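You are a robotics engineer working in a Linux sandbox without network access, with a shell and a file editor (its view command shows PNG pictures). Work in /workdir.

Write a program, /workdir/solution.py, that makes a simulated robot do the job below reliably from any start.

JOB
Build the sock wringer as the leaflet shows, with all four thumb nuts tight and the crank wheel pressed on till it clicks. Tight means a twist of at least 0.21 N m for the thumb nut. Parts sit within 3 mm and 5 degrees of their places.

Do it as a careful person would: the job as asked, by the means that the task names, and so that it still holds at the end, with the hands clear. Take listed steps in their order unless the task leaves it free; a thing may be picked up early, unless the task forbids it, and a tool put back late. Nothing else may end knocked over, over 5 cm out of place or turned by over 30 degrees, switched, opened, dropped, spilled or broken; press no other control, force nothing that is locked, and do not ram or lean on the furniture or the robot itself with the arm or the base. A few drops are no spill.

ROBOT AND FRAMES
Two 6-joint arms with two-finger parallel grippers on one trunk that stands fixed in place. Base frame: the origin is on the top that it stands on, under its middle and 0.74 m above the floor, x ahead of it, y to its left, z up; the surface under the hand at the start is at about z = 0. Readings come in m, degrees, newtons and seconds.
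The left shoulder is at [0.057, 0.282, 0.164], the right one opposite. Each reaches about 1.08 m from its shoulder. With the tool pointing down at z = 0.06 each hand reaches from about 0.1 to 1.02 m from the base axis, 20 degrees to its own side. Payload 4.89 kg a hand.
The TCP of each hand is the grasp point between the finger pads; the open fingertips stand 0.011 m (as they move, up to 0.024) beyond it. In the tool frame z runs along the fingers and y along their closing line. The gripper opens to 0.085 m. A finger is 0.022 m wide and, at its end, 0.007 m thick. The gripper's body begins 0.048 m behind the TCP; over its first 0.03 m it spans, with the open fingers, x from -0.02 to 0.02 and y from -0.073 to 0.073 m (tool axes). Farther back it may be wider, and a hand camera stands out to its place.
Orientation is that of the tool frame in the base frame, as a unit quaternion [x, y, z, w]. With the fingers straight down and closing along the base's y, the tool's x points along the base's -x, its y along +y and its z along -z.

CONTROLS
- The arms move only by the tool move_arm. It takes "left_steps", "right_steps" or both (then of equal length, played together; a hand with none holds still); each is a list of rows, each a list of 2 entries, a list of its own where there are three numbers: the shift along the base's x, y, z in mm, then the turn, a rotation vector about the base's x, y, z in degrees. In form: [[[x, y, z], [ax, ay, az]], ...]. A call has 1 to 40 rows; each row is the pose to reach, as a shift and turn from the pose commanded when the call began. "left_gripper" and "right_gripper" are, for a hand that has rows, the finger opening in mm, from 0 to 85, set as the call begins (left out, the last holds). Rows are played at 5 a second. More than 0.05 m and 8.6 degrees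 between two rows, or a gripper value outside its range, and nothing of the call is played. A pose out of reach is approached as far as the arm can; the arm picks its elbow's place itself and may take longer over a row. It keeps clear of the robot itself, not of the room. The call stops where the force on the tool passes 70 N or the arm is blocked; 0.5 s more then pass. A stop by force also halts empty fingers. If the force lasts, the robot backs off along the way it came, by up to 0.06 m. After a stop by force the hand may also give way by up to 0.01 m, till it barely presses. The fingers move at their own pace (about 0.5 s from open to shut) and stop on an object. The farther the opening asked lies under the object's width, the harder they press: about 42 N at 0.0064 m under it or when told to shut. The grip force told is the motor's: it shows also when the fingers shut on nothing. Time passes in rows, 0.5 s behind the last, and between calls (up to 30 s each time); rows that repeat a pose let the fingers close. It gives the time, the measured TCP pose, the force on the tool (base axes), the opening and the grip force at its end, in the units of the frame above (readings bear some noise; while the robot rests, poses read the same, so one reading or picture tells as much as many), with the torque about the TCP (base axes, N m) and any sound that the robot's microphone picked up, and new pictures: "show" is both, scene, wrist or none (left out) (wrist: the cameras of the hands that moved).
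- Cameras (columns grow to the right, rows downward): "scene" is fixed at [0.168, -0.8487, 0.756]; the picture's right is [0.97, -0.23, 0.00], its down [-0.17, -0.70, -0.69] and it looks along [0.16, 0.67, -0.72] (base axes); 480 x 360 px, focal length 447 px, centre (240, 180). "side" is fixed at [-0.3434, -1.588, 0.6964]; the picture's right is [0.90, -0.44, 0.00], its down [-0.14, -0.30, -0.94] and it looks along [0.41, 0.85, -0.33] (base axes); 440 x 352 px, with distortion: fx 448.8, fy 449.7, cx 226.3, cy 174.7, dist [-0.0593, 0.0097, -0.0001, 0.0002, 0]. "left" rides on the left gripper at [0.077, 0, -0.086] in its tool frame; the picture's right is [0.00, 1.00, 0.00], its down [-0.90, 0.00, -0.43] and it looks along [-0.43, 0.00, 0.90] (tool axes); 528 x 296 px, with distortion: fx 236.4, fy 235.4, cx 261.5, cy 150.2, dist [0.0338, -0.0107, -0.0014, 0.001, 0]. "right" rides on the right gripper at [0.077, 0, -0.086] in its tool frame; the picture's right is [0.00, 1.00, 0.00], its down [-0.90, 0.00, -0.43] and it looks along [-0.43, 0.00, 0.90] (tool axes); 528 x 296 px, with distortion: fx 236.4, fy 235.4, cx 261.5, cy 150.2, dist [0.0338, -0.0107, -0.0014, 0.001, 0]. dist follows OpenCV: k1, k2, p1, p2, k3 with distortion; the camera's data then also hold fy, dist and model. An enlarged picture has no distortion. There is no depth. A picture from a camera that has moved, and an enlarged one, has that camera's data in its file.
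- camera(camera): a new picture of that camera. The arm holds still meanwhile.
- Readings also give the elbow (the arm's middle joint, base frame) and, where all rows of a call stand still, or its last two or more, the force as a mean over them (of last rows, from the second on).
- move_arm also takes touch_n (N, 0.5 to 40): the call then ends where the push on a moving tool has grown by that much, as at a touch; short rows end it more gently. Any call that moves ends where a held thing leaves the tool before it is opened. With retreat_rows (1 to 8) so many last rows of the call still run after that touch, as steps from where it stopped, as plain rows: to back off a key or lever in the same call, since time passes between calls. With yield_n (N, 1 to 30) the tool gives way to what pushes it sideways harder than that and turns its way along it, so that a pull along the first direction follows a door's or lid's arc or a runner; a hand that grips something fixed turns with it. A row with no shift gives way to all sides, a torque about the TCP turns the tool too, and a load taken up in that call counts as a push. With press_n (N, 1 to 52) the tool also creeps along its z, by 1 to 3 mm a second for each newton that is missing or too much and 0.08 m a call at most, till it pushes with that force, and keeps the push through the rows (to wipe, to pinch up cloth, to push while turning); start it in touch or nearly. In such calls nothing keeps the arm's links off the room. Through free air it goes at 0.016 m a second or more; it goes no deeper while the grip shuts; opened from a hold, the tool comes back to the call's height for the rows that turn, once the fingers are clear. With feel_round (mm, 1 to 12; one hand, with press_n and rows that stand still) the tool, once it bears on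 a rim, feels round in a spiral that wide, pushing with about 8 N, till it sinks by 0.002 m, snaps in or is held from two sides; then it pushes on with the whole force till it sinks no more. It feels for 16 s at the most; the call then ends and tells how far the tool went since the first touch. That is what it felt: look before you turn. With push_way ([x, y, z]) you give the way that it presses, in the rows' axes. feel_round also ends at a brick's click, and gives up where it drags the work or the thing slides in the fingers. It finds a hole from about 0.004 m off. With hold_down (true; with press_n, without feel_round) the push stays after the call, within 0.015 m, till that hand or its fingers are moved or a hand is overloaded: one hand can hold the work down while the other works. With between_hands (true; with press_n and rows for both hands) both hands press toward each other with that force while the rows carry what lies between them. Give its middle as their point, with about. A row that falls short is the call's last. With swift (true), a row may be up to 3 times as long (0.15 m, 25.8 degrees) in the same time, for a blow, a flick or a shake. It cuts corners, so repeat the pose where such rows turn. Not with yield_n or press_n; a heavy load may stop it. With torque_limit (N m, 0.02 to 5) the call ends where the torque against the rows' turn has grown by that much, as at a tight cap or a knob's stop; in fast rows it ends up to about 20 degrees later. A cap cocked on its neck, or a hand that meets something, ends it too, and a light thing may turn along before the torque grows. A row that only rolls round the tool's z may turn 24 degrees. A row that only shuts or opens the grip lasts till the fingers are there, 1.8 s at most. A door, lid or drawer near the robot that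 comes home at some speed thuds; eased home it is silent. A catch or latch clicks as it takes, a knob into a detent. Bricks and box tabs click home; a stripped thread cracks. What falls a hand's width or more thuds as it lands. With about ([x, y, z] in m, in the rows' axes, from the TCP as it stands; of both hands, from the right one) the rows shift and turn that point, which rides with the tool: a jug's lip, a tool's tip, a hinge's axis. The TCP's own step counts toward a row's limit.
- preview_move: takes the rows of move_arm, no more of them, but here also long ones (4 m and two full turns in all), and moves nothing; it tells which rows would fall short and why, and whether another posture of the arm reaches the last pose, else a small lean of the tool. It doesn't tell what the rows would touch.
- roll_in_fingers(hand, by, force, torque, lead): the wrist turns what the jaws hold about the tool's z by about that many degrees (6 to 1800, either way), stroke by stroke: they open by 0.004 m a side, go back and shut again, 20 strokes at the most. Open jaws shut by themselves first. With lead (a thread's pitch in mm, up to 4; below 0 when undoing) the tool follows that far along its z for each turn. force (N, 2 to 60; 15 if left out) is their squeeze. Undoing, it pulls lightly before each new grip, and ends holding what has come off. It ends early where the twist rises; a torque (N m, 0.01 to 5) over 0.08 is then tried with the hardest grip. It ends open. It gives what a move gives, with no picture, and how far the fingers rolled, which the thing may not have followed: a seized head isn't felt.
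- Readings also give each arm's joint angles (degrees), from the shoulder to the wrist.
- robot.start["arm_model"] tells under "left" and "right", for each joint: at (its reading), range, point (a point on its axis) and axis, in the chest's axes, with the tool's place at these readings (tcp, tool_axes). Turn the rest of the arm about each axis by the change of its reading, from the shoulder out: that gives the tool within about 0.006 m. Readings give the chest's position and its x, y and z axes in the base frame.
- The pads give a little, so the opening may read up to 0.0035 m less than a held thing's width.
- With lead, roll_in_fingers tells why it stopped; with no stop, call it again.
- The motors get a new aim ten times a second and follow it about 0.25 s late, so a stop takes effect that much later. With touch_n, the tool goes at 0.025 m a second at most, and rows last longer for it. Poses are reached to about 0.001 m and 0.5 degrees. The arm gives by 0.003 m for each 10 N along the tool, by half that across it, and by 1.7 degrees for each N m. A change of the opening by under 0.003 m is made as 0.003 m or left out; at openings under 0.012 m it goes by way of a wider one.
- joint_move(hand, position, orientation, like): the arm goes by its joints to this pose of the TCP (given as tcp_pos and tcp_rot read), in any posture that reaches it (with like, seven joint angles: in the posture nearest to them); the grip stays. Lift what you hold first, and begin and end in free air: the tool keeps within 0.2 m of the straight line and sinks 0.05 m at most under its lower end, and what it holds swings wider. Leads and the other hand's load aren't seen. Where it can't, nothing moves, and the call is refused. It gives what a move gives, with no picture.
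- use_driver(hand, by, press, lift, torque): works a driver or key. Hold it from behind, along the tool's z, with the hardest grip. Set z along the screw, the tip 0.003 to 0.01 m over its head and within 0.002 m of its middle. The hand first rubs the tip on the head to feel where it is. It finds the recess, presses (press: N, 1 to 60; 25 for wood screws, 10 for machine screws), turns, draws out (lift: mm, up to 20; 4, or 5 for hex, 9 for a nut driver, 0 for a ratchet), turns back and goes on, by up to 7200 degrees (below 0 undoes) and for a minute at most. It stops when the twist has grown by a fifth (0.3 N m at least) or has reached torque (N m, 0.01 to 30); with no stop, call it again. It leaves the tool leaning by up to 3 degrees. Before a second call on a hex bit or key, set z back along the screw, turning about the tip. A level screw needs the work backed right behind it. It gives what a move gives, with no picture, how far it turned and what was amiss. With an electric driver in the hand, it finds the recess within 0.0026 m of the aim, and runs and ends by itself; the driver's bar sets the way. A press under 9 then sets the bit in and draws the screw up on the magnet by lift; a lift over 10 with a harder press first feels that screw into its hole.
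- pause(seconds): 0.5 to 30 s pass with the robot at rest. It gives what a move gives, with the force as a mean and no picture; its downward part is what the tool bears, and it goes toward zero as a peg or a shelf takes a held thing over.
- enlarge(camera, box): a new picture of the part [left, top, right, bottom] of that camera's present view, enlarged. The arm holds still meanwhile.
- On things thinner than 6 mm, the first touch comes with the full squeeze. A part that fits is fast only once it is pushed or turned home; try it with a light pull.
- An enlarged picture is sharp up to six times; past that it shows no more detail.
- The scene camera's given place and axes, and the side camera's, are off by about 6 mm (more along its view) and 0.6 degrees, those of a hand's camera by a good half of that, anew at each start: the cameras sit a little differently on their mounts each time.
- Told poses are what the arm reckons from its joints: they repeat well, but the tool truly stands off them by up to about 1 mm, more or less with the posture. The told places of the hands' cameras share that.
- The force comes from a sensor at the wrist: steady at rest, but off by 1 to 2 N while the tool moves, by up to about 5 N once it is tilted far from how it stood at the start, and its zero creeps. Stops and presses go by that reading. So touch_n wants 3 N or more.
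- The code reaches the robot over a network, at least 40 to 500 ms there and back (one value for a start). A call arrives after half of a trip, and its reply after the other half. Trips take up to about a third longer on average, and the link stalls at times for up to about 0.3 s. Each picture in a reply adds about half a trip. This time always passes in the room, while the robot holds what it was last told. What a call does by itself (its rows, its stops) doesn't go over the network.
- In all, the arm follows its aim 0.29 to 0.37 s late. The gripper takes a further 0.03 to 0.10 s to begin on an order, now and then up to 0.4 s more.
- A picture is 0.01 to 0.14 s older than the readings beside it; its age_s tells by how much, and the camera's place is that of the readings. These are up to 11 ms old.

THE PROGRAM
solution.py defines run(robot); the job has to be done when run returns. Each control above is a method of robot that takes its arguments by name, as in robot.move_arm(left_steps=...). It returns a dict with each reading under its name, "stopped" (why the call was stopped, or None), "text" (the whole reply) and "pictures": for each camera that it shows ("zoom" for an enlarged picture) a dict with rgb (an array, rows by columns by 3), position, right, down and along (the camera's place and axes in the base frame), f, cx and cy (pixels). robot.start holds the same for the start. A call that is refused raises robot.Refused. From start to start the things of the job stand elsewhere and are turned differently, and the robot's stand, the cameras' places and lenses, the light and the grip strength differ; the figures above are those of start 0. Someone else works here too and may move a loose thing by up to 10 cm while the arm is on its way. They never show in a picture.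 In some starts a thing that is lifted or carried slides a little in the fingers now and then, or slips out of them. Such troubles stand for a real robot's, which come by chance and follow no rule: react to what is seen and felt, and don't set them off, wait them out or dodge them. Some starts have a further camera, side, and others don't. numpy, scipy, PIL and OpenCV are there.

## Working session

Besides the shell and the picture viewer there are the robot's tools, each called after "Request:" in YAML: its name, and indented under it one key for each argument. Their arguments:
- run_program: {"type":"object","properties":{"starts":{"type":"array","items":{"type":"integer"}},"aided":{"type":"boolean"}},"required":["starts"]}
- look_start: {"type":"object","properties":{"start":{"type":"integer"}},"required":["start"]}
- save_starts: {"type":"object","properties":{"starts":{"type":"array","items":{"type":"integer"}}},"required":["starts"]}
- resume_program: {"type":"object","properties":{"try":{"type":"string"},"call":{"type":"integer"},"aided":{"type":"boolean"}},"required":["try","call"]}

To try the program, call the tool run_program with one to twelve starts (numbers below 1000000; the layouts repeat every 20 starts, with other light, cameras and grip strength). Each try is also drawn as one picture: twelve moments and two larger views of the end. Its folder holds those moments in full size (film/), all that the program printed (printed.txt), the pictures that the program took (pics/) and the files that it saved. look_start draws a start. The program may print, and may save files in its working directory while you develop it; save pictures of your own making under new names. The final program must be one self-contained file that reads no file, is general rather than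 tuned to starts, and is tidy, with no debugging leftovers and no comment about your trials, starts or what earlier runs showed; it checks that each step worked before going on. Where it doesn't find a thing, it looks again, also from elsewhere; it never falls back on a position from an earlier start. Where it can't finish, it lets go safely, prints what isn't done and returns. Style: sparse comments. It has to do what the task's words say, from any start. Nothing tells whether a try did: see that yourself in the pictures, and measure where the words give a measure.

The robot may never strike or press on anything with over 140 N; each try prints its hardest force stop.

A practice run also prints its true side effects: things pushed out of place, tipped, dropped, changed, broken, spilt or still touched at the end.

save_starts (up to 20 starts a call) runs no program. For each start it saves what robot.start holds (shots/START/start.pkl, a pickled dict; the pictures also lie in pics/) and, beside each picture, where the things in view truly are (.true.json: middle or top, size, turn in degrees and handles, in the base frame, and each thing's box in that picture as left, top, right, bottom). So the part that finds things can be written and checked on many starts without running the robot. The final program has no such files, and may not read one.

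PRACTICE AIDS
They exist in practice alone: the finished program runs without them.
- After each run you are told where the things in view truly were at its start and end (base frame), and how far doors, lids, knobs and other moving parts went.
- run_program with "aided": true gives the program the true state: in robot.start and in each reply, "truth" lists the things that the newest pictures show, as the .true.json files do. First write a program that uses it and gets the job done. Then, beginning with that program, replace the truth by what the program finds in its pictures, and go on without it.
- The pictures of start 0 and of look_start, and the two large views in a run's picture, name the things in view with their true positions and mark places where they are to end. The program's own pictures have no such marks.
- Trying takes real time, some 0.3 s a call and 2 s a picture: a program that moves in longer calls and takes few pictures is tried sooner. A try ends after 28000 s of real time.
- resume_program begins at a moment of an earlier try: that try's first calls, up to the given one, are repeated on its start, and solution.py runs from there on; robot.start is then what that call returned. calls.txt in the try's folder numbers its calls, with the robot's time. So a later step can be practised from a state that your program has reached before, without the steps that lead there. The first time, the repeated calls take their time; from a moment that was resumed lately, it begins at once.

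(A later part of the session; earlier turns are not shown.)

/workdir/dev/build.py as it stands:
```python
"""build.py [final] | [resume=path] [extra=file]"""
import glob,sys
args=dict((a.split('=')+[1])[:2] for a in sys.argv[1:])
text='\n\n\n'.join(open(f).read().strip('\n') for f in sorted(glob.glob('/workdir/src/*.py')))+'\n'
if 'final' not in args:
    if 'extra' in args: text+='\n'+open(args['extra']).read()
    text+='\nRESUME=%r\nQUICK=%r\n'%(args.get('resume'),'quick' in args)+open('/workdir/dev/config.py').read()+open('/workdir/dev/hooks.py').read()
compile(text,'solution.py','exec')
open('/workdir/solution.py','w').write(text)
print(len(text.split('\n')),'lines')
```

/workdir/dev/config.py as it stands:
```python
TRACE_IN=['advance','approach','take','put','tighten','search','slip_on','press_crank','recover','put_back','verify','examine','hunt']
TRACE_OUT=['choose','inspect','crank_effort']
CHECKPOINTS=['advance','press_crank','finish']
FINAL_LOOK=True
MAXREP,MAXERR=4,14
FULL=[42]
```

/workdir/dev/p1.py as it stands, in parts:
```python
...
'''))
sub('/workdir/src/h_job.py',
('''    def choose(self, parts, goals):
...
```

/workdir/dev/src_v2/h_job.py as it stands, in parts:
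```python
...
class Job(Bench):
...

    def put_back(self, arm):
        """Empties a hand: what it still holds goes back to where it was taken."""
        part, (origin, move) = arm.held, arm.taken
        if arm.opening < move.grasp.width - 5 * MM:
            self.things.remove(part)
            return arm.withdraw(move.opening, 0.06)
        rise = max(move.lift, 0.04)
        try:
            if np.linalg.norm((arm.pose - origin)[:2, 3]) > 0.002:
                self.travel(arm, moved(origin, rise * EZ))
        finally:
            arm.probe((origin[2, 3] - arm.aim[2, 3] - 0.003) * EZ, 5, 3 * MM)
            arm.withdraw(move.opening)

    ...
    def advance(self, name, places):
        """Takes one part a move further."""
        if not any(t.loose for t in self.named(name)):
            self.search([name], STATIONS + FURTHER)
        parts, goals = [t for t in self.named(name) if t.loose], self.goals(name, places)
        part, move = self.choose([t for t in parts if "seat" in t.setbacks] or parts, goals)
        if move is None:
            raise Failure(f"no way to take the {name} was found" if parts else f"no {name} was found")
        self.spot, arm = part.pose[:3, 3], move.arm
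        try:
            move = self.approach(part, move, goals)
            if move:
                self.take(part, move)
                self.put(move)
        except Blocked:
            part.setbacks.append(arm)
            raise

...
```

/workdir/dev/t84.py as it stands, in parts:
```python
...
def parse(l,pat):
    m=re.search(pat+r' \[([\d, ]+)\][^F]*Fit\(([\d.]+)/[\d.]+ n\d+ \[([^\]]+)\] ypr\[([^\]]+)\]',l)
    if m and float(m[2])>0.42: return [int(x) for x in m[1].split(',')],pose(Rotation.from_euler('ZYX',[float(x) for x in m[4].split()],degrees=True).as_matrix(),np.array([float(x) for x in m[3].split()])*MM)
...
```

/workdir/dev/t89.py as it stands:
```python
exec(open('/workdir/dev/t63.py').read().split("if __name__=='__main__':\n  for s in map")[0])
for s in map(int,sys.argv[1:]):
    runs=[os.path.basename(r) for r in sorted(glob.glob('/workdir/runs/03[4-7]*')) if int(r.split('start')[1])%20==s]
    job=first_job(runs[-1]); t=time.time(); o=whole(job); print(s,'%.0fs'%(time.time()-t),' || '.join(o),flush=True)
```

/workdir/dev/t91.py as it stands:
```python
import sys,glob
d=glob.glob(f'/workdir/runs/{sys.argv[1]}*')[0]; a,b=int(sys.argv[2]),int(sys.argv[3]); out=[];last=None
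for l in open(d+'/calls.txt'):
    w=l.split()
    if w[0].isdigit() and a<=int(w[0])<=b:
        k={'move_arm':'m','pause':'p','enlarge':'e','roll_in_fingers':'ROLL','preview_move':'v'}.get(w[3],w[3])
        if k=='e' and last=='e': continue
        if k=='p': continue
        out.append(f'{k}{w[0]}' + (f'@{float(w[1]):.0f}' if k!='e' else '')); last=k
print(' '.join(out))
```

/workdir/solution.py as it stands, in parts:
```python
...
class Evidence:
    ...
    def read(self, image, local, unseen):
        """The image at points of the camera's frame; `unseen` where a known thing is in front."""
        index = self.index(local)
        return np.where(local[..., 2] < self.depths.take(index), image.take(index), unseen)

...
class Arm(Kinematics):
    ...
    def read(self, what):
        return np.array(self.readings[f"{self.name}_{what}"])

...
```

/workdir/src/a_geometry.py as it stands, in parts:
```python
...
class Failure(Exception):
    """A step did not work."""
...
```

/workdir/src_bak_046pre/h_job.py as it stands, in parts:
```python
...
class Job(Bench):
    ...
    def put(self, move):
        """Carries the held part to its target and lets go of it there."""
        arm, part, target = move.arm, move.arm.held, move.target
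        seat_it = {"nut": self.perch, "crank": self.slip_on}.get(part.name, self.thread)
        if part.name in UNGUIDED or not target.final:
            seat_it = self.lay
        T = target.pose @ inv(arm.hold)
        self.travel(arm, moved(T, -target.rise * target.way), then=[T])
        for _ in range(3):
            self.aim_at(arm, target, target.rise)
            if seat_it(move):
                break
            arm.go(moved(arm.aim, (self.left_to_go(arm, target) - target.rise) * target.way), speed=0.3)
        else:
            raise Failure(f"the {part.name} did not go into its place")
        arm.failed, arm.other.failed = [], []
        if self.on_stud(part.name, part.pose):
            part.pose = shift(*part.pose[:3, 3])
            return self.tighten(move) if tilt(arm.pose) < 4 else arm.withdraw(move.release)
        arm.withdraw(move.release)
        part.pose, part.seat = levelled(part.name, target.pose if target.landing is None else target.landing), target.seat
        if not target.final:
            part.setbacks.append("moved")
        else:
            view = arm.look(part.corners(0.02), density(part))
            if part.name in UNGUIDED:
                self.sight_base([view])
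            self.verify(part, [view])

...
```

```bash
cd /workdir; python3 - <<'E'
import sys; sys.path.insert(0,'/workdir/dev'); from sub import sub
sub('/workdir/src/h_job.py',
('''        if move is None:
            raise Failure(f"no way to take the {name} was found")''',
'''        if move is None:
            self.forgive()
            raise Failure(f"no way to take the {name} was found")'''),
('''        arm.failed, arm.other.failed = [], []
''','''        self.forgive()
'''),
('''    def put_back(self, arm):''','''    def forgive(self):
        """Lets grasps that have failed be tried again."""
        for arm in self.arms.values():
            arm.failed = []

    def put_back(self, arm):'''))
E
python3 dev/build.py; (timeout 200 python3 dev/t89.py 0 1 2 3 4 5 > /tmp/a.txt 2>&1 &  timeout 200 python3 dev/t89.py 9 11 12 13 14 15 > /tmp/b.txt 2>&1; wait); cut -c1-900 /tmp/a.txt /tmp/b.txt
```

```text
2658 lines
0 32s nut: (395,20) r28 6>30 c2.0 F36>0 4s || nut: (159,284) l28 15>15 c2.4 F0>0 2s || crank: (487,-515) r54 45>45 c3.6 F0>90 8s
1 39s spring: (361,292) l18 45>45 c7.6 S90>180 4s || spring: (331,11) l18 0>0 c3.0 S90>90 2s | (200,-20) r18 45>45 c7.2 S90>0 2s || nut: (45,127) l28 22>15 c2.2 F37>0 3s || nut: (224,286) l28 11>45 c5.9 S41>0 6s || crank: (487,-532) r54 45>45 c3.5 F0>90 8s
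2 36s block: (463,407) l80 45>45 c7.7 S90>0 0s || nut: (227,355) l28 15>15 c1.6 F0>0 1s || crank: (477,-419) r54 45>45 c3.6 F0>90 11s
3 40s spring: (383,294) l18 45>45 c7.5 S90>180 4s || spring: (450,16) l18 0>0 c2.9 S90>90 1s | (260,60) l18 45>45 c7.6 S90>0 3s || nut: (139,281) l28 15>15 c2.6 F0>0 3s || nut: (281,287) l28 17>30 c3.1 F45>0 1s || crank: (473,-540) r54 45>45 c3.5 F0>90 7s
4 30s spring: (374,111) l18 45>45 c8.2 S90>180 4s || nut: (186,355) l28 39>20 c5.8 S38>60 3s | (300,200) l28 7>30 c1.6 F37>0 1s
9 43s spring: (461,114) l18 45>45 c7.3 S90>0 2s || nut: (371,123) l28 5>45 c5.6 S40>0 6s || nut: (189,379) l28 30>15 c5.1 S45>60 2s | (300,220) l28 7>30 c1.6 F37>0 1s || crank: (477,-420) r54 45>45 c3.6 F0>90 10s
11 29s block: (455,147) l80 0>0 c4.3 S0>0 1s || block: (378,315) l80 45>45 c8.3 S90>0 0s || block: (464,1) r37 0>0 c4.1 S90>90 0s | (220,-40) l80 45>45 c9.6 S90>0 1s || spring: (379,10) l18 45>45 c7.5 S90>180 3s || nut: (210,261) l28 15>15 c1.5 F0>0 4s || nut: (161,275) l28 15>15 c2.3 F0>0 2s || crank: (462,-516) r54 45>45 c3.3 F0>90 0s
12 53s spring: (367,169) l18 0>30 c4.7 S30>0 9s || spring: (237,439) l18 30>30 c6.1 S0>0 5s || nut: (224,395) l28 15>15 c1.7 F0>0 1s || crank: (476,-369) r54 45>45 c3.8 F0>90 9s
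13 36s spring: (343,297) l18 45>45 c7.4 S90>180 3s || nut: (155,264) l28 15>15 c1.9 F0>0 1s || crank: (439,-576) r54 60>33 c4.1 F0>90 10s
```

```bash
cd /workdir; python3 dev/build.py final; python3 -m pyflakes solution.py 2>&1 | head; python3 -c "
import ast;ast.parse(open('solution.py').read())"; awk 'length>130' solution.py | wc -l; cp solution.py final_049.py; cp -r src src_bak_049
```

```text
2483 lines
python3.13: No module named pyflakes
0
```

Request:
run_program:
  starts: [193,194,195,196,197,198]

```text
start 193: the program ran to its end; ended at 2731 s after 1206 calls; force stops 0; side effects: none; picture: runs/049_start193/film.png
truly, at the start (base frame, m): wringer base middle [0.377, -0.132, 0.069], turned -97.0 degrees; bearing block middle [0.41, 0.243, 0.027], turned -143.0 degrees; rubber spring middle [0.341, 0.177, 0.016], turned -56.0 degrees; bearing block middle [0.445, 0.182, 0.027], turned -90.0 degrees; rubber spring middle [0.343, 0.297, 0.008], turned -180.0 degrees; bearing block middle [0.445, 0.128, 0.027], turned -90.0 degrees; rubber spring middle [0.333, 0.234, 0.016], turned -29.0 degrees; bearing block middle [0.448, 0.064, 0.027], turned -2.0 degrees; rubber spring middle [0.279, 0.068, 0.016], turned -90.0 degrees; keeper plate middle [0.473, 0.277, 0.013], turned 6.0 degrees; keeper plate middle [0.345, 0.095, 0.013], turned 0.0 degrees; lower roller middle [0.222, -0.425, 0.026], turned 180.0 degrees; drive roller middle [0.29, -0.433, 0.026], turned 180.0 degrees; top bridge middle [0.378, -0.425, 0.019], turned -90.0 degrees; drip tray middle [0.477, -0.385, 0.013], turned -90.0 degrees; thumb nut middle [0.155, 0.265, 0.008], turned 167.0 degrees
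truly, at the end (base frame, m): wringer base middle [0.375, -0.135, 0.069], turned -97.0 degrees; bearing block middle [0.385, -0.056, 0.034], turned -97.0 degrees; rubber spring middle [0.337, -0.21, 0.108], turned -93.0 degrees; bearing block middle [0.385, -0.056, 0.071], turned -97.0 degrees; rubber spring middle [0.394, -0.218, 0.108], turned 150.0 degrees; bearing block middle [0.365, -0.214, 0.071], turned -97.0 degrees; rubber spring middle [0.414, -0.059, 0.108], turned -62.0 degrees; bearing block middle [0.366, -0.214, 0.034], turned -97.0 degrees; rubber spring middle [0.356, -0.052, 0.108], turned -142.0 degrees; keeper plate middle [0.385, -0.056, 0.095], turned -97.0 degrees; keeper plate middle [0.366, -0.214, 0.095], turned -97.0 degrees; lower roller middle [0.375, -0.135, 0.046], turned 173.0 degrees; drive roller middle [0.376, -0.127, 0.083], turned 173.0 degrees; top bridge middle [0.375, -0.135, 0.127], turned -97.0 degrees; drip tray middle [0.375, -0.134, 0.021], turned -97.0 degrees; thumb nut middle [0.395, -0.218, 0.133], turned 88.0 degrees
Setback with the drip tray: the part slipped out of the fingers.
Setback with the keeper plates: the part slipped out of the fingers.
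Setback with the thumb nuts: the part slipped out of the fingers.
Setback with the thumb nuts: the part slipped out of the fingers.
Setback with the thumb nuts: the nut did not go into its place.
The wringer is built: four nuts are tight and the crank has clicked.

start 194: the program ran to its end; ended at 2819 s after 1165 calls; force stops 0; side effects: none; picture: runs/049_start194/film.png
truly, at the start (base frame, m): wringer base middle [0.345, -0.03, 0.069], turned -90.0 degrees; bearing block middle [0.464, 0.364, 0.027], turned 120.0 degrees; rubber spring middle [0.4, 0.389, 0.008], turned -5.0 degrees; bearing block middle [0.445, 0.282, 0.027], turned -90.0 degrees; rubber spring middle [0.285, 0.333, 0.016], turned 172.0 degrees; bearing block middle [0.445, 0.228, 0.027], turned -90.0 degrees; rubber spring middle [0.405, 0.114, 0.008], turned 1.0 degrees; bearing block middle [0.445, 0.174, 0.027], turned -90.0 degrees; rubber spring middle [0.33, 0.278, 0.016], turned 176.0 degrees; keeper plate middle [0.371, 0.341, 0.013], turned -95.0 degrees; keeper plate middle [0.345, 0.195, 0.013], turned 0.0 degrees; lower roller middle [0.222, -0.325, 0.026], turned 180.0 degrees; drive roller middle [0.29, -0.333, 0.026], turned 180.0 degrees; top bridge middle [0.378, -0.325, 0.019], turned -90.0 degrees; drip tray middle [0.477, -0.285, 0.013], turned -90.0 degrees; thumb nut middle [0.236, 0.366, 0.016], turned 16.0 degrees
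truly, at the end (base frame, m): wringer base middle [0.344, -0.031, 0.069], turned -90.0 degrees; bearing block middle [0.344, -0.11, 0.071], turned 90.0 degrees; bearing block middle [0.345, 0.049, 0.034], turned -90.0 degrees; bearing block middle [0.344, -0.11, 0.034], turned -90.0 degrees; bearing block middle [0.345, 0.05, 0.071], turned -90.0 degrees; rubber spring middle [0.374, 0.049, 0.108], turned 146.0 degrees; keeper plate middle [0.344, -0.111, 0.095], turned -90.0 degrees; keeper plate middle [0.345, 0.049, 0.095], turned -90.0 degrees; lower roller middle [0.344, -0.03, 0.046], turned 0.0 degrees; drive roller middle [0.345, -0.022, 0.083], turned 0.0 degrees; top bridge middle [0.344, -0.031, 0.127], turned -90.0 degrees; drip tray middle [0.345, -0.031, 0.021], turned -90.0 degrees; thumb nut middle [0.373, 0.049, 0.133], turned -125.0 degrees; thumb nut middle [0.315, 0.049, 0.133], turned -140.0 degrees; crank wheel middle [0.345, 0.089, 0.083], turned -1.0 degrees
Setback with the thumb nuts: the nut was not gripped.
The wringer is built: four nuts are tight and the crank has clicked.

start 195: the program ran to its end; ended at 2356 s after 852 calls; force stops 0; side effects: none; picture: runs/049_start195/film.png
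truly, at the start (base frame, m): wringer base middle [0.365, -0.114, 0.069], turned -4.0 degrees; bearing block middle [0.45, 0.268, 0.027], turned -178.0 degrees; rubber spring middle [0.388, 0.296, 0.008], turned 175.0 degrees; bearing block middle [0.268, 0.291, 0.025], turned -177.0 degrees; rubber spring middle [0.202, 0.289, 0.008], turned -76.0 degrees; bearing block middle [0.49, 0.164, 0.027], turned 135.0 degrees; rubber spring middle [0.306, 0.126, 0.016], turned -61.0 degrees; bearing block middle [0.474, 0.042, 0.027], turned 150.0 degrees; rubber spring middle [0.313, 0.229, 0.016], turned 96.0 degrees; keeper plate middle [0.405, 0.135, 0.013], turned -156.0 degrees; keeper plate middle [0.345, 0.095, 0.013], turned 0.0 degrees; lower roller middle [0.222, -0.425, 0.026], turned 180.0 degrees; drive roller middle [0.29, -0.433, 0.026], turned 180.0 degrees; top bridge middle [0.378, -0.425, 0.019], turned -90.0 degrees; drip tray middle [0.477, -0.385, 0.013], turned -90.0 degrees; thumb nut middle [0.064, 0.25, 0.008], turned 124.0 degrees
truly, at the end (base frame, m): wringer base middle [0.364, -0.113, 0.069], turned -3.0 degrees; bearing block middle [0.284, -0.108, 0.034], turned 176.0 degrees; rubber spring middle [0.283, -0.137, 0.108], turned 19.0 degrees; bearing block middle [0.445, -0.117, 0.071], turned -3.0 degrees; rubber spring middle [0.442, -0.146, 0.108], turned -132.0 degrees; bearing block middle [0.284, -0.108, 0.071], turned -4.0 degrees; rubber spring middle [0.285, -0.079, 0.108], turned -63.0 degrees; bearing block middle [0.444, -0.117, 0.034], turned 176.0 degrees; rubber spring middle [0.446, -0.088, 0.108], turned 63.0 degrees; keeper plate middle [0.444, -0.117, 0.095], turned 177.0 degrees; keeper plate middle [0.284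, -0.107, 0.095], turned -4.0 degrees; lower roller middle [0.364, -0.113, 0.046], turned 87.0 degrees; drive roller middle [0.356, -0.112, 0.083], turned 87.0 degrees; top bridge middle [0.365, -0.113, 0.127], turned -3.0 degrees; drip tray middle [0.364, -0.113, 0.021], turned -4.0 degrees; thumb nut middle [0.442, -0.146, 0.133], turned -37.0 degrees
Setback with the keeper plates: the plate was not gripped.
The wringer is built: four nuts are tight and the crank has clicked.

start 196: the program ran to its end; ended at 2076 s after 951 calls; force stops 0; side effects: none; picture: runs/049_start196/film.png
truly, at the start (base frame, m): wringer base middle [0.345, -0.13, 0.069], turned -90.0 degrees; bearing block middle [0.336, 0.203, 0.027], turned 104.0 degrees; rubber spring middle [0.437, 0.041, 0.016], turned 59.0 degrees; bearing block middle [0.342, 0.0, 0.009], turned 100.0 degrees; rubber spring middle [0.418, 0.142, 0.016], turned -115.0 degrees; bearing block middle [0.508, 0.192, 0.025], turned 110.0 degrees; rubber spring middle [0.446, 0.298, 0.008], turned -172.0 degrees; bearing block middle [0.445, 0.074, 0.027], turned -90.0 degrees; rubber spring middle [0.478, 0.037, 0.016], turned 62.0 degrees; keeper plate middle [0.358, 0.289, 0.012], turned 153.0 degrees; keeper plate middle [0.345, 0.095, 0.013], turned 0.0 degrees; lower roller middle [0.222, -0.425, 0.026], turned 180.0 degrees; drive roller middle [0.29, -0.433, 0.026], turned 180.0 degrees; top bridge middle [0.378, -0.425, 0.019], turned -90.0 degrees; drip tray middle [0.507, -0.44, 0.013], turned 102.0 degrees; thumb nut middle [0.223, 0.245, 0.016], turned -90.0 degrees
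truly, at the end (base frame, m): wringer base middle [0.343, -0.131, 0.069], turned -90.0 degrees; bearing block middle [0.343, -0.211, 0.034], turned 90.0 degrees; rubber spring middle [0.373, -0.05, 0.108], turned 0.0 degrees; bearing block middle [0.343, -0.211, 0.071], turned -90.0 degrees; rubber spring middle [0.371, -0.211, 0.108], turned -131.0 degrees; bearing block middle [0.344, -0.051, 0.071], turned 89.0 degrees; rubber spring middle [0.315, -0.21, 0.108], turned -159.0 degrees; bearing block middle [0.344, -0.05, 0.034], turned -90.0 degrees; rubber spring middle [0.315, -0.051, 0.108], turned 4.0 degrees; keeper plate middle [0.343, -0.21, 0.095], turned 90.0 degrees; keeper plate middle [0.344, -0.05, 0.095], turned -90.0 degrees; lower roller middle [0.343, -0.131, 0.046], turned 0.0 degrees; drive roller middle [0.344, -0.122, 0.083], turned 0.0 degrees; top bridge middle [0.343, -0.13, 0.127], turned -90.0 degrees; drip tray middle [0.343, -0.13, 0.021], turned -90.0 degrees; thumb nut middle [0.372, -0.211, 0.133], turned -141.0 degrees
Setback with the upper blocks: a pose was out of reach.
The wringer is built: four nuts are tight and the crank has clicked.

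start 197: the program ran to its end; ended at 2392 s after 1057 calls; force stops 0; side effects: none; picture: runs/049_start197/film.png
truly, at the start (base frame, m): wringer base middle [0.345, -0.13, 0.069], turned -90.0 degrees; bearing block middle [0.445, 0.236, 0.027], turned -90.0 degrees; rubber spring middle [0.262, 0.245, 0.016], turned -49.0 degrees; bearing block middle [0.466, 0.294, 0.024], turned 114.0 degrees; rubber spring middle [0.318, 0.243, 0.016], turned 51.0 degrees; bearing block middle [0.445, 0.128, 0.027], turned -90.0 degrees; rubber spring middle [0.493, 0.035, 0.016], turned -27.0 degrees; bearing block middle [0.445, 0.074, 0.027], turned -90.0 degrees; rubber spring middle [0.372, 0.245, 0.016], turned 0.0 degrees; keeper plate middle [0.348, 0.19, 0.013], turned -95.0 degrees; keeper plate middle [0.345, 0.095, 0.013], turned 0.0 degrees; lower roller middle [0.222, -0.425, 0.026], turned 180.0 degrees; drive roller middle [0.29, -0.433, 0.026], turned 180.0 degrees; top bridge middle [0.378, -0.425, 0.019], turned -90.0 degrees; drip tray middle [0.477, -0.385, 0.013], turned -90.0 degrees; thumb nut middle [0.223, 0.245, 0.016], turned -90.0 degrees
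truly, at the end (base frame, m): wringer base middle [0.345, -0.133, 0.069], turned -90.0 degrees; bearing block middle [0.345, -0.054, 0.034], turned -90.0 degrees; rubber spring middle [0.315, -0.213, 0.108], turned -64.0 degrees; bearing block middle [0.345, -0.214, 0.071], turned 90.0 degrees; rubber spring middle [0.373, -0.213, 0.108], turned 22.0 degrees; bearing block middle [0.344, -0.053, 0.071], turned -91.0 degrees; rubber spring middle [0.316, -0.054, 0.108], turned -84.0 degrees; bearing block middle [0.345, -0.214, 0.034], turned -90.0 degrees; rubber spring middle [0.374, -0.053, 0.108], turned -60.0 degrees; keeper plate middle [0.345, -0.214, 0.095], turned -91.0 degrees; keeper plate middle [0.346, -0.054, 0.095], turned -90.0 degrees; lower roller middle [0.344, -0.134, 0.046], turned 0.0 degrees; drive roller middle [0.345, -0.126, 0.083], turned 180.0 degrees; top bridge middle [0.345, -0.133, 0.127], turned -90.0 degrees; drip tray middle [0.345, -0.135, 0.021], turned -90.0 degrees; thumb nut middle [0.374, -0.213, 0.133], turned -109.0 degrees
Setback with the keeper plates: the plate was not gripped.
Setback with the thumb nuts: the nut is not where it was.
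The wringer is built: four nuts are tight and the crank has clicked.

start 198: the program ran to its end; ended at 1899 s after 841 calls; force stops 0; side effects: none; picture: runs/049_start198/film.png
truly, at the start (base frame, m): wringer base middle [0.344, -0.135, 0.069], turned -86.0 degrees; bearing block middle [0.445, 0.236, 0.027], turned -90.0 degrees; rubber spring middle [0.291, 0.291, 0.011], turned 101.0 degrees; bearing block middle [0.462, 0.182, 0.027], turned -107.0 degrees; rubber spring middle [0.369, 0.294, 0.008], turned -178.0 degrees; bearing block middle [0.445, 0.128, 0.027], turned -90.0 degrees; rubber spring middle [0.31, 0.213, 0.016], turned -151.0 degrees; bearing block middle [0.429, 0.054, 0.027], turned -55.0 degrees; rubber spring middle [0.304, 0.175, 0.016], turned 131.0 degrees; keeper plate middle [0.345, 0.215, 0.013], turned 0.0 degrees; keeper plate middle [0.345, 0.095, 0.013], turned 0.0 degrees; lower roller middle [0.222, -0.425, 0.026], turned 180.0 degrees; drive roller middle [0.29, -0.433, 0.026], turned 180.0 degrees; top bridge middle [0.378, -0.425, 0.019], turned -90.0 degrees; drip tray middle [0.477, -0.385, 0.013], turned -90.0 degrees; thumb nut middle [0.223, 0.245, 0.016], turned -90.0 degrees
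truly, at the end (base frame, m): wringer base middle [0.343, -0.134, 0.069], turned -86.0 degrees; bearing block middle [0.338, -0.054, 0.034], turned -87.0 degrees; rubber spring middle [0.376, -0.213, 0.108], turned 114.0 degrees; bearing block middle [0.337, -0.055, 0.071], turned -86.0 degrees; rubber spring middle [0.319, -0.216, 0.108], turned 115.0 degrees; bearing block middle [0.348, -0.215, 0.071], turned -86.0 degrees; rubber spring middle [0.366, -0.053, 0.108], turned 167.0 degrees; bearing block middle [0.347, -0.214, 0.034], turned -87.0 degrees; rubber spring middle [0.309, -0.056, 0.108], turned 119.0 degrees; keeper plate middle [0.348, -0.214, 0.095], turned -86.0 degrees; keeper plate middle [0.338, -0.054, 0.095], turned -86.0 degrees; lower roller middle [0.342, -0.135, 0.046], turned 3.0 degrees; drive roller middle [0.342, -0.126, 0.083], turned 3.0 degrees; top bridge middle [0.342, -0.134, 0.127], turned -86.0 degrees; drip tray middle [0.343, -0.135, 0.021], turned -87.0 degrees; thumb nut middle [0.367, -0.053, 0.133], turned -168.0 degrees
The wringer is built: four nuts are tight and the crank has clicked.
```

```bash
cd /workdir; cmp solution.py final_049.py && echo same; cat dev/ends2.py; python3 dev/ends2.py 049; ls runs | tail -8
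```

```text
same
exec(open('/workdir/dev/fin.py').read())
ims=[];lab=[]
for r in sorted(glob.glob(f'runs/{sys.argv[1]}_*')):
    run=os.path.basename(r); g=looks(run)
    f=sorted(glob.glob(r+'/film/*.png'))[-1]; im=np.array(Image.open(f).convert('RGB')); h,w=im.shape[:2]
    im=cv2.resize((255*(im[int(.2*h):int(.8*h),int(.25*w):int(.8*w)]/255.)**0.75).astype('u1'),(320,262),interpolation=cv2.INTER_CUBIC)
    b=np.zeros((262,220,3),'u1'); v=small(fview(g[-1]),220,262); b[:v.shape[0],:v.shape[1]]=v
    ims.append(np.hstack([im,b])); lab.append(run)
sheet(ims,'pics/ends.png',3,lab)
047_start169
048_start169
049_start193
049_start194
049_start195
049_start196
049_start197
049_start198
```

View /workdir/pics/ends.png

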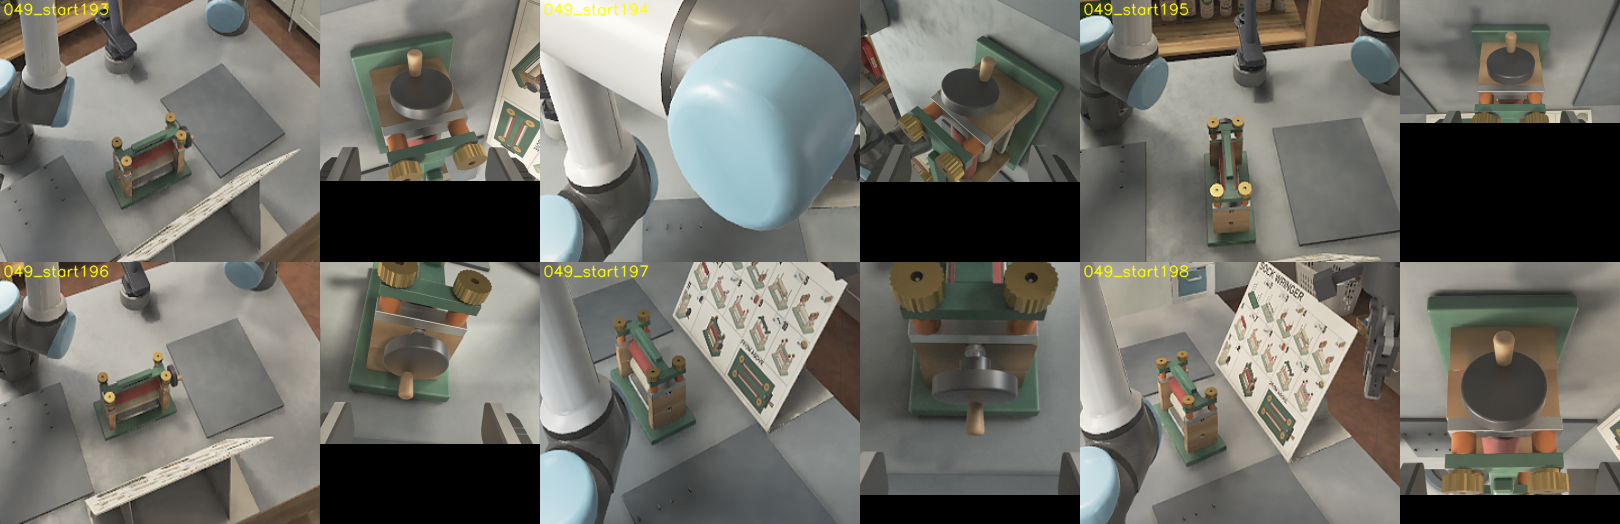

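Request:
run_program:
  starts: [199,200,205,211]

```text
start 199: the program ran to its end; ended at 1806 s after 774 calls; force stops 0; side effects: none; picture: runs/050_start199/film.png
truly, at the start (base frame, m): wringer base middle [0.345, -0.038, 0.069], turned -93.0 degrees; bearing block middle [0.489, 0.362, 0.027], turned -140.0 degrees; rubber spring middle [0.274, 0.376, 0.016], turned -28.0 degrees; bearing block middle [0.38, 0.272, 0.027], turned 178.0 degrees; rubber spring middle [0.432, 0.134, 0.016], turned 136.0 degrees; bearing block middle [0.445, 0.228, 0.027], turned -90.0 degrees; rubber spring middle [0.329, 0.265, 0.016], turned -20.0 degrees; bearing block middle [0.445, 0.174, 0.027], turned -90.0 degrees; rubber spring middle [0.274, 0.339, 0.016], turned 116.0 degrees; keeper plate middle [0.391, 0.345, 0.013], turned -102.0 degrees; keeper plate middle [0.345, 0.195, 0.013], turned 0.0 degrees; lower roller middle [0.222, -0.325, 0.026], turned 180.0 degrees; drive roller middle [0.29, -0.333, 0.026], turned 180.0 degrees; top bridge middle [0.378, -0.303, 0.019], turned -90.0 degrees; drip tray middle [0.501, -0.333, 0.013], turned 110.0 degrees; thumb nut middle [0.171, 0.371, 0.008], turned -169.0 degrees
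truly, at the end (base frame, m): wringer base middle [0.343, -0.042, 0.069], turned -93.0 degrees; bearing block middle [0.347, 0.038, 0.071], turned -92.0 degrees; rubber spring middle [0.31, -0.121, 0.108], turned -79.0 degrees; bearing block middle [0.34, -0.123, 0.071], turned -92.0 degrees; rubber spring middle [0.368, -0.124, 0.108], turned 118.0 degrees; bearing block middle [0.34, -0.122, 0.034], turned -93.0 degrees; rubber spring middle [0.376, 0.036, 0.108], turned -55.0 degrees; bearing block middle [0.347, 0.038, 0.034], turned -92.0 degrees; rubber spring middle [0.319, 0.039, 0.108], turned 111.0 degrees; keeper plate middle [0.339, -0.123, 0.095], turned -92.0 degrees; keeper plate middle [0.347, 0.038, 0.095], turned -93.0 degrees; lower roller middle [0.343, -0.042, 0.046], turned -3.0 degrees; drive roller middle [0.344, -0.035, 0.083], turned -2.0 degrees; top bridge middle [0.343, -0.043, 0.127], turned -93.0 degrees; drip tray middle [0.343, -0.042, 0.021], turned -93.0 degrees; thumb nut middle [0.31, -0.121, 0.133], turned -28.0 degrees
The wringer is built: four nuts are tight and the crank has clicked.

start 200: the program ran to its end; ended at 2104 s after 862 calls; force stops 0; side effects: none; picture: runs/050_start200/film.png
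truly, at the start (base frame, m): wringer base middle [0.34, -0.141, 0.069], turned -83.0 degrees; bearing block middle [0.411, 0.268, 0.027], turned 64.0 degrees; rubber spring middle [0.31, 0.208, 0.016], turned 0.0 degrees; bearing block middle [0.445, 0.182, 0.027], turned -90.0 degrees; rubber spring middle [0.305, 0.116, 0.016], turned 79.0 degrees; bearing block middle [0.425, 0.131, 0.027], turned 120.0 degrees; rubber spring middle [0.382, 0.192, 0.016], turned 9.0 degrees; bearing block middle [0.445, 0.074, 0.027], turned -90.0 degrees; rubber spring middle [0.48, 0.279, 0.016], turned -106.0 degrees; keeper plate middle [0.332, 0.282, 0.013], turned -2.0 degrees; keeper plate middle [0.345, 0.095, 0.013], turned 0.0 degrees; lower roller middle [0.222, -0.425, 0.026], turned -180.0 degrees; drive roller middle [0.29, -0.433, 0.026], turned -180.0 degrees; top bridge middle [0.378, -0.425, 0.019], turned -90.0 degrees; drip tray middle [0.477, -0.385, 0.013], turned -90.0 degrees; thumb nut middle [0.223, 0.245, 0.016], turned -90.0 degrees
truly, at the end (base frame, m): wringer base middle [0.339, -0.141, 0.069], turned -83.0 degrees; bearing block middle [0.348, -0.221, 0.071], turned -83.0 degrees; rubber spring middle [0.301, -0.065, 0.108], turned -37.0 degrees; bearing block middle [0.329, -0.061, 0.071], turned -83.0 degrees; rubber spring middle [0.378, -0.217, 0.108], turned 59.0 degrees; bearing block middle [0.35, -0.22, 0.034], turned 97.0 degrees; rubber spring middle [0.358, -0.057, 0.108], turned -58.0 degrees; bearing block middle [0.329, -0.061, 0.034], turned -83.0 degrees; rubber spring middle [0.32, -0.224, 0.108], turned -146.0 degrees; keeper plate middle [0.35, -0.221, 0.095], turned -83.0 degrees; keeper plate middle [0.33, -0.061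, 0.095], turned -83.0 degrees; lower roller middle [0.34, -0.141, 0.046], turned 7.0 degrees; drive roller middle [0.34, -0.15, 0.083], turned 7.0 degrees; top bridge middle [0.34, -0.141, 0.127], turned -83.0 degrees; drip tray middle [0.34, -0.141, 0.021], turned -83.0 degrees; thumb nut middle [0.358, -0.058, 0.133], turned -91.0 degrees
The wringer is built: four nuts are tight and the crank has clicked.

start 205: the program ran to its end; ended at 1925 s after 894 calls; force stops 0; side effects: none; picture: runs/050_start205/film.png
truly, at the start (base frame, m): wringer base middle [0.345, -0.13, 0.069], turned -90.0 degrees; bearing block middle [0.445, 0.236, 0.027], turned -90.0 degrees; rubber spring middle [0.325, 0.161, 0.016], turned -154.0 degrees; bearing block middle [0.396, 0.18, 0.027], turned -96.0 degrees; rubber spring middle [0.362, 0.221, 0.016], turned -149.0 degrees; bearing block middle [0.443, 0.117, 0.027], turned 77.0 degrees; rubber spring middle [0.325, 0.213, 0.016], turned -85.0 degrees; bearing block middle [0.469, 0.031, 0.027], turned -132.0 degrees; rubber spring middle [0.273, 0.236, 0.016], turned -104.0 degrees; keeper plate middle [0.395, 0.286, 0.012], turned 115.0 degrees; keeper plate middle [0.345, 0.095, 0.013], turned 0.0 degrees; lower roller middle [0.222, -0.425, 0.026], turned 180.0 degrees; drive roller middle [0.29, -0.433, 0.026], turned 180.0 degrees; top bridge middle [0.378, -0.425, 0.019], turned -90.0 degrees; drip tray middle [0.477, -0.385, 0.013], turned -90.0 degrees; thumb nut middle [0.049, 0.215, 0.008], turned 7.0 degrees
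truly, at the end (base frame, m): wringer base middle [0.344, -0.13, 0.069], turned -90.0 degrees; bearing block middle [0.345, -0.05, 0.034], turned -90.0 degrees; rubber spring middle [0.374, -0.05, 0.108], turned 145.0 degrees; bearing block middle [0.345, -0.05, 0.071], turned -90.0 degrees; rubber spring middle [0.315, -0.05, 0.108], turned 127.0 degrees; bearing block middle [0.344, -0.211, 0.071], turned 90.0 degrees; rubber spring middle [0.373, -0.21, 0.108], turned -114.0 degrees; bearing block middle [0.344, -0.21, 0.034], turned -90.0 degrees; rubber spring middle [0.315, -0.21, 0.108], turned -119.0 degrees; keeper plate middle [0.345, -0.21, 0.095], turned 90.0 degrees; keeper plate middle [0.344, -0.05, 0.095], turned -90.0 degrees; lower roller middle [0.344, -0.13, 0.046], turned 0.0 degrees; drive roller middle [0.345, -0.122, 0.083], turned 180.0 degrees; top bridge middle [0.344, -0.13, 0.127], turned -90.0 degrees; drip tray middle [0.345, -0.13, 0.021], turned -90.0 degrees; thumb nut middle [0.315, -0.21, 0.133], turned -48.0 degrees
Setback with the lower blocks: the part slipped out of the fingers.
Setback with the keeper plates: the part slipped out of the fingers.
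Setback with the crank wheel: a pose was out of reach.
The wringer is built: four nuts are tight and the crank has clicked.

start 211: the program ran to its end; ended at 2372 s after 918 calls; force stops 0; side effects: none; picture: runs/050_start211/film.png
truly, at the start (base frame, m): wringer base middle [0.39, -0.14, 0.069], turned 55.0 degrees; bearing block middle [0.463, 0.001, 0.009], turned 101.0 degrees; rubber spring middle [0.431, 0.238, 0.016], turned -91.0 degrees; bearing block middle [0.445, 0.182, 0.027], turned -90.0 degrees; rubber spring middle [0.379, 0.156, 0.016], turned -2.0 degrees; bearing block middle [0.455, 0.147, 0.027], turned 90.0 degrees; rubber spring middle [0.488, 0.077, 0.016], turned -143.0 degrees; bearing block middle [0.378, 0.315, 0.009], turned -18.0 degrees; rubber spring middle [0.378, 0.01, 0.008], turned 4.0 degrees; keeper plate middle [0.471, 0.279, 0.013], turned 165.0 degrees; keeper plate middle [0.345, 0.095, 0.013], turned 0.0 degrees; lower roller middle [0.222, -0.425, 0.026], turned 180.0 degrees; drive roller middle [0.29, -0.433, 0.026], turned 180.0 degrees; top bridge middle [0.378, -0.425, 0.019], turned -90.0 degrees; drip tray middle [0.477, -0.385, 0.013], turned -90.0 degrees; thumb nut middle [0.161, 0.275, 0.008], turned -18.0 degrees
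truly, at the end (base frame, m): wringer base middle [0.389, -0.14, 0.069], turned 55.0 degrees; bearing block middle [0.435, -0.075, 0.071], turned 55.0 degrees; rubber spring middle [0.319, -0.19, 0.108], turned -118.0 degrees; bearing block middle [0.344, -0.207, 0.034], turned -125.0 degrees; rubber spring middle [0.411, -0.057, 0.108], turned -66.0 degrees; bearing block middle [0.435, -0.074, 0.034], turned 55.0 degrees; rubber spring middle [0.458, -0.09, 0.108], turned 151.0 degrees; bearing block middle [0.344, -0.206, 0.071], turned 55.0 degrees; rubber spring middle [0.367, -0.223, 0.108], turned -33.0 degrees; keeper plate middle [0.434, -0.073, 0.095], turned -125.0 degrees; keeper plate middle [0.343, -0.206, 0.095], turned 56.0 degrees; lower roller middle [0.39, -0.14, 0.046], turned 145.0 degrees; drive roller middle [0.394, -0.134, 0.083], turned -35.0 degrees; top bridge middle [0.389, -0.14, 0.127], turned 55.0 degrees; drip tray middle [0.389, -0.14, 0.021], turned -125.0 degrees; thumb nut middle [0.367, -0.222, 0.133], turned 144.0 degrees
Setback with the springs: the spring was not gripped.
The wringer is built: four nuts are tight and the crank has clicked.
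```

```bash
cd /workdir; cmp solution.py final_049.py && echo same; python3 dev/ends2.py 050; python3 dev/t91.py 049_start193 0 140 | tail -70
```

```text
same
m1@2 e3 m5@6 e7 m9@12 m10@15 e12 m16@20 e18 m24@26 e26 m32@32 m33@35 e35 m41@40 e43 m49@77 m50@82 e52 m54@85 e56 v58@87 m59@88 m60@90 m61@92 m62@95 m63@97 m64@99 m65@102 m66@103 m67@106 m68@109 e70 m76@114 e78 m82@118 e84 m88@122 e90 m94@127 e96 m100@136 e102 m104@140 e106 v108@142 m109@144 m110@145 m111@148 m112@150 m113@152 m114@156 e116 m125@161 m126@169 e128 m132@173 m133@175 m134@177 m135@179 e137 m139@186 m140@190
```

View /workdir/pics/ends.png

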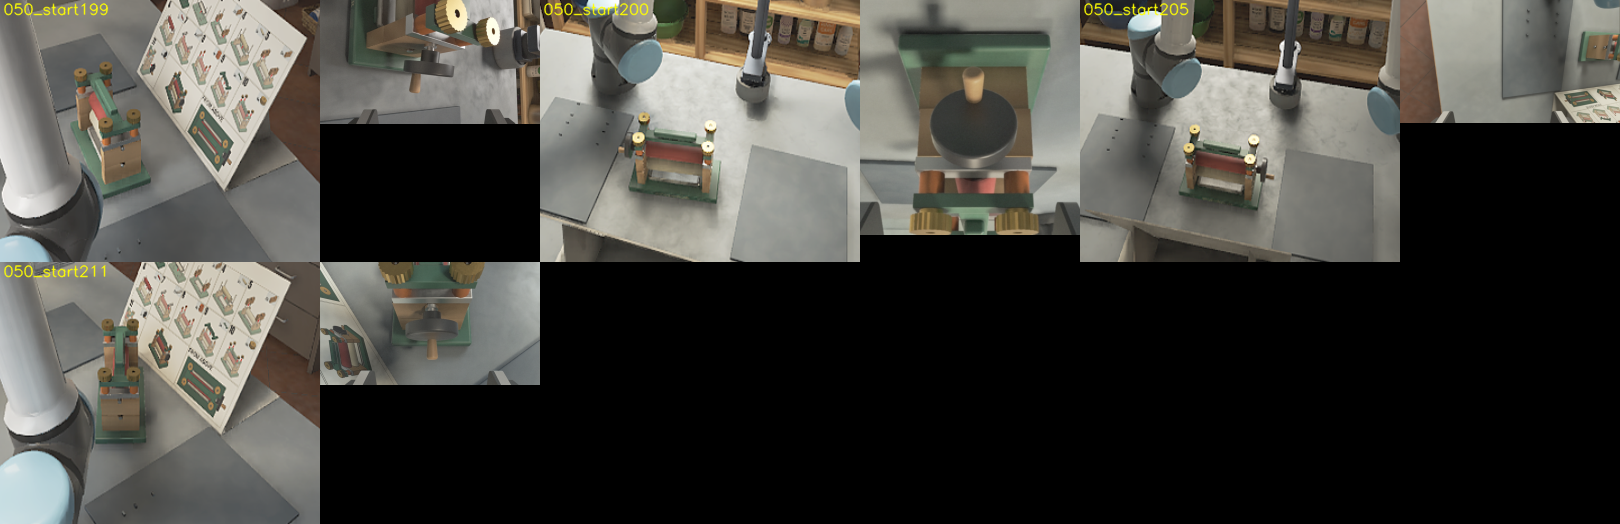

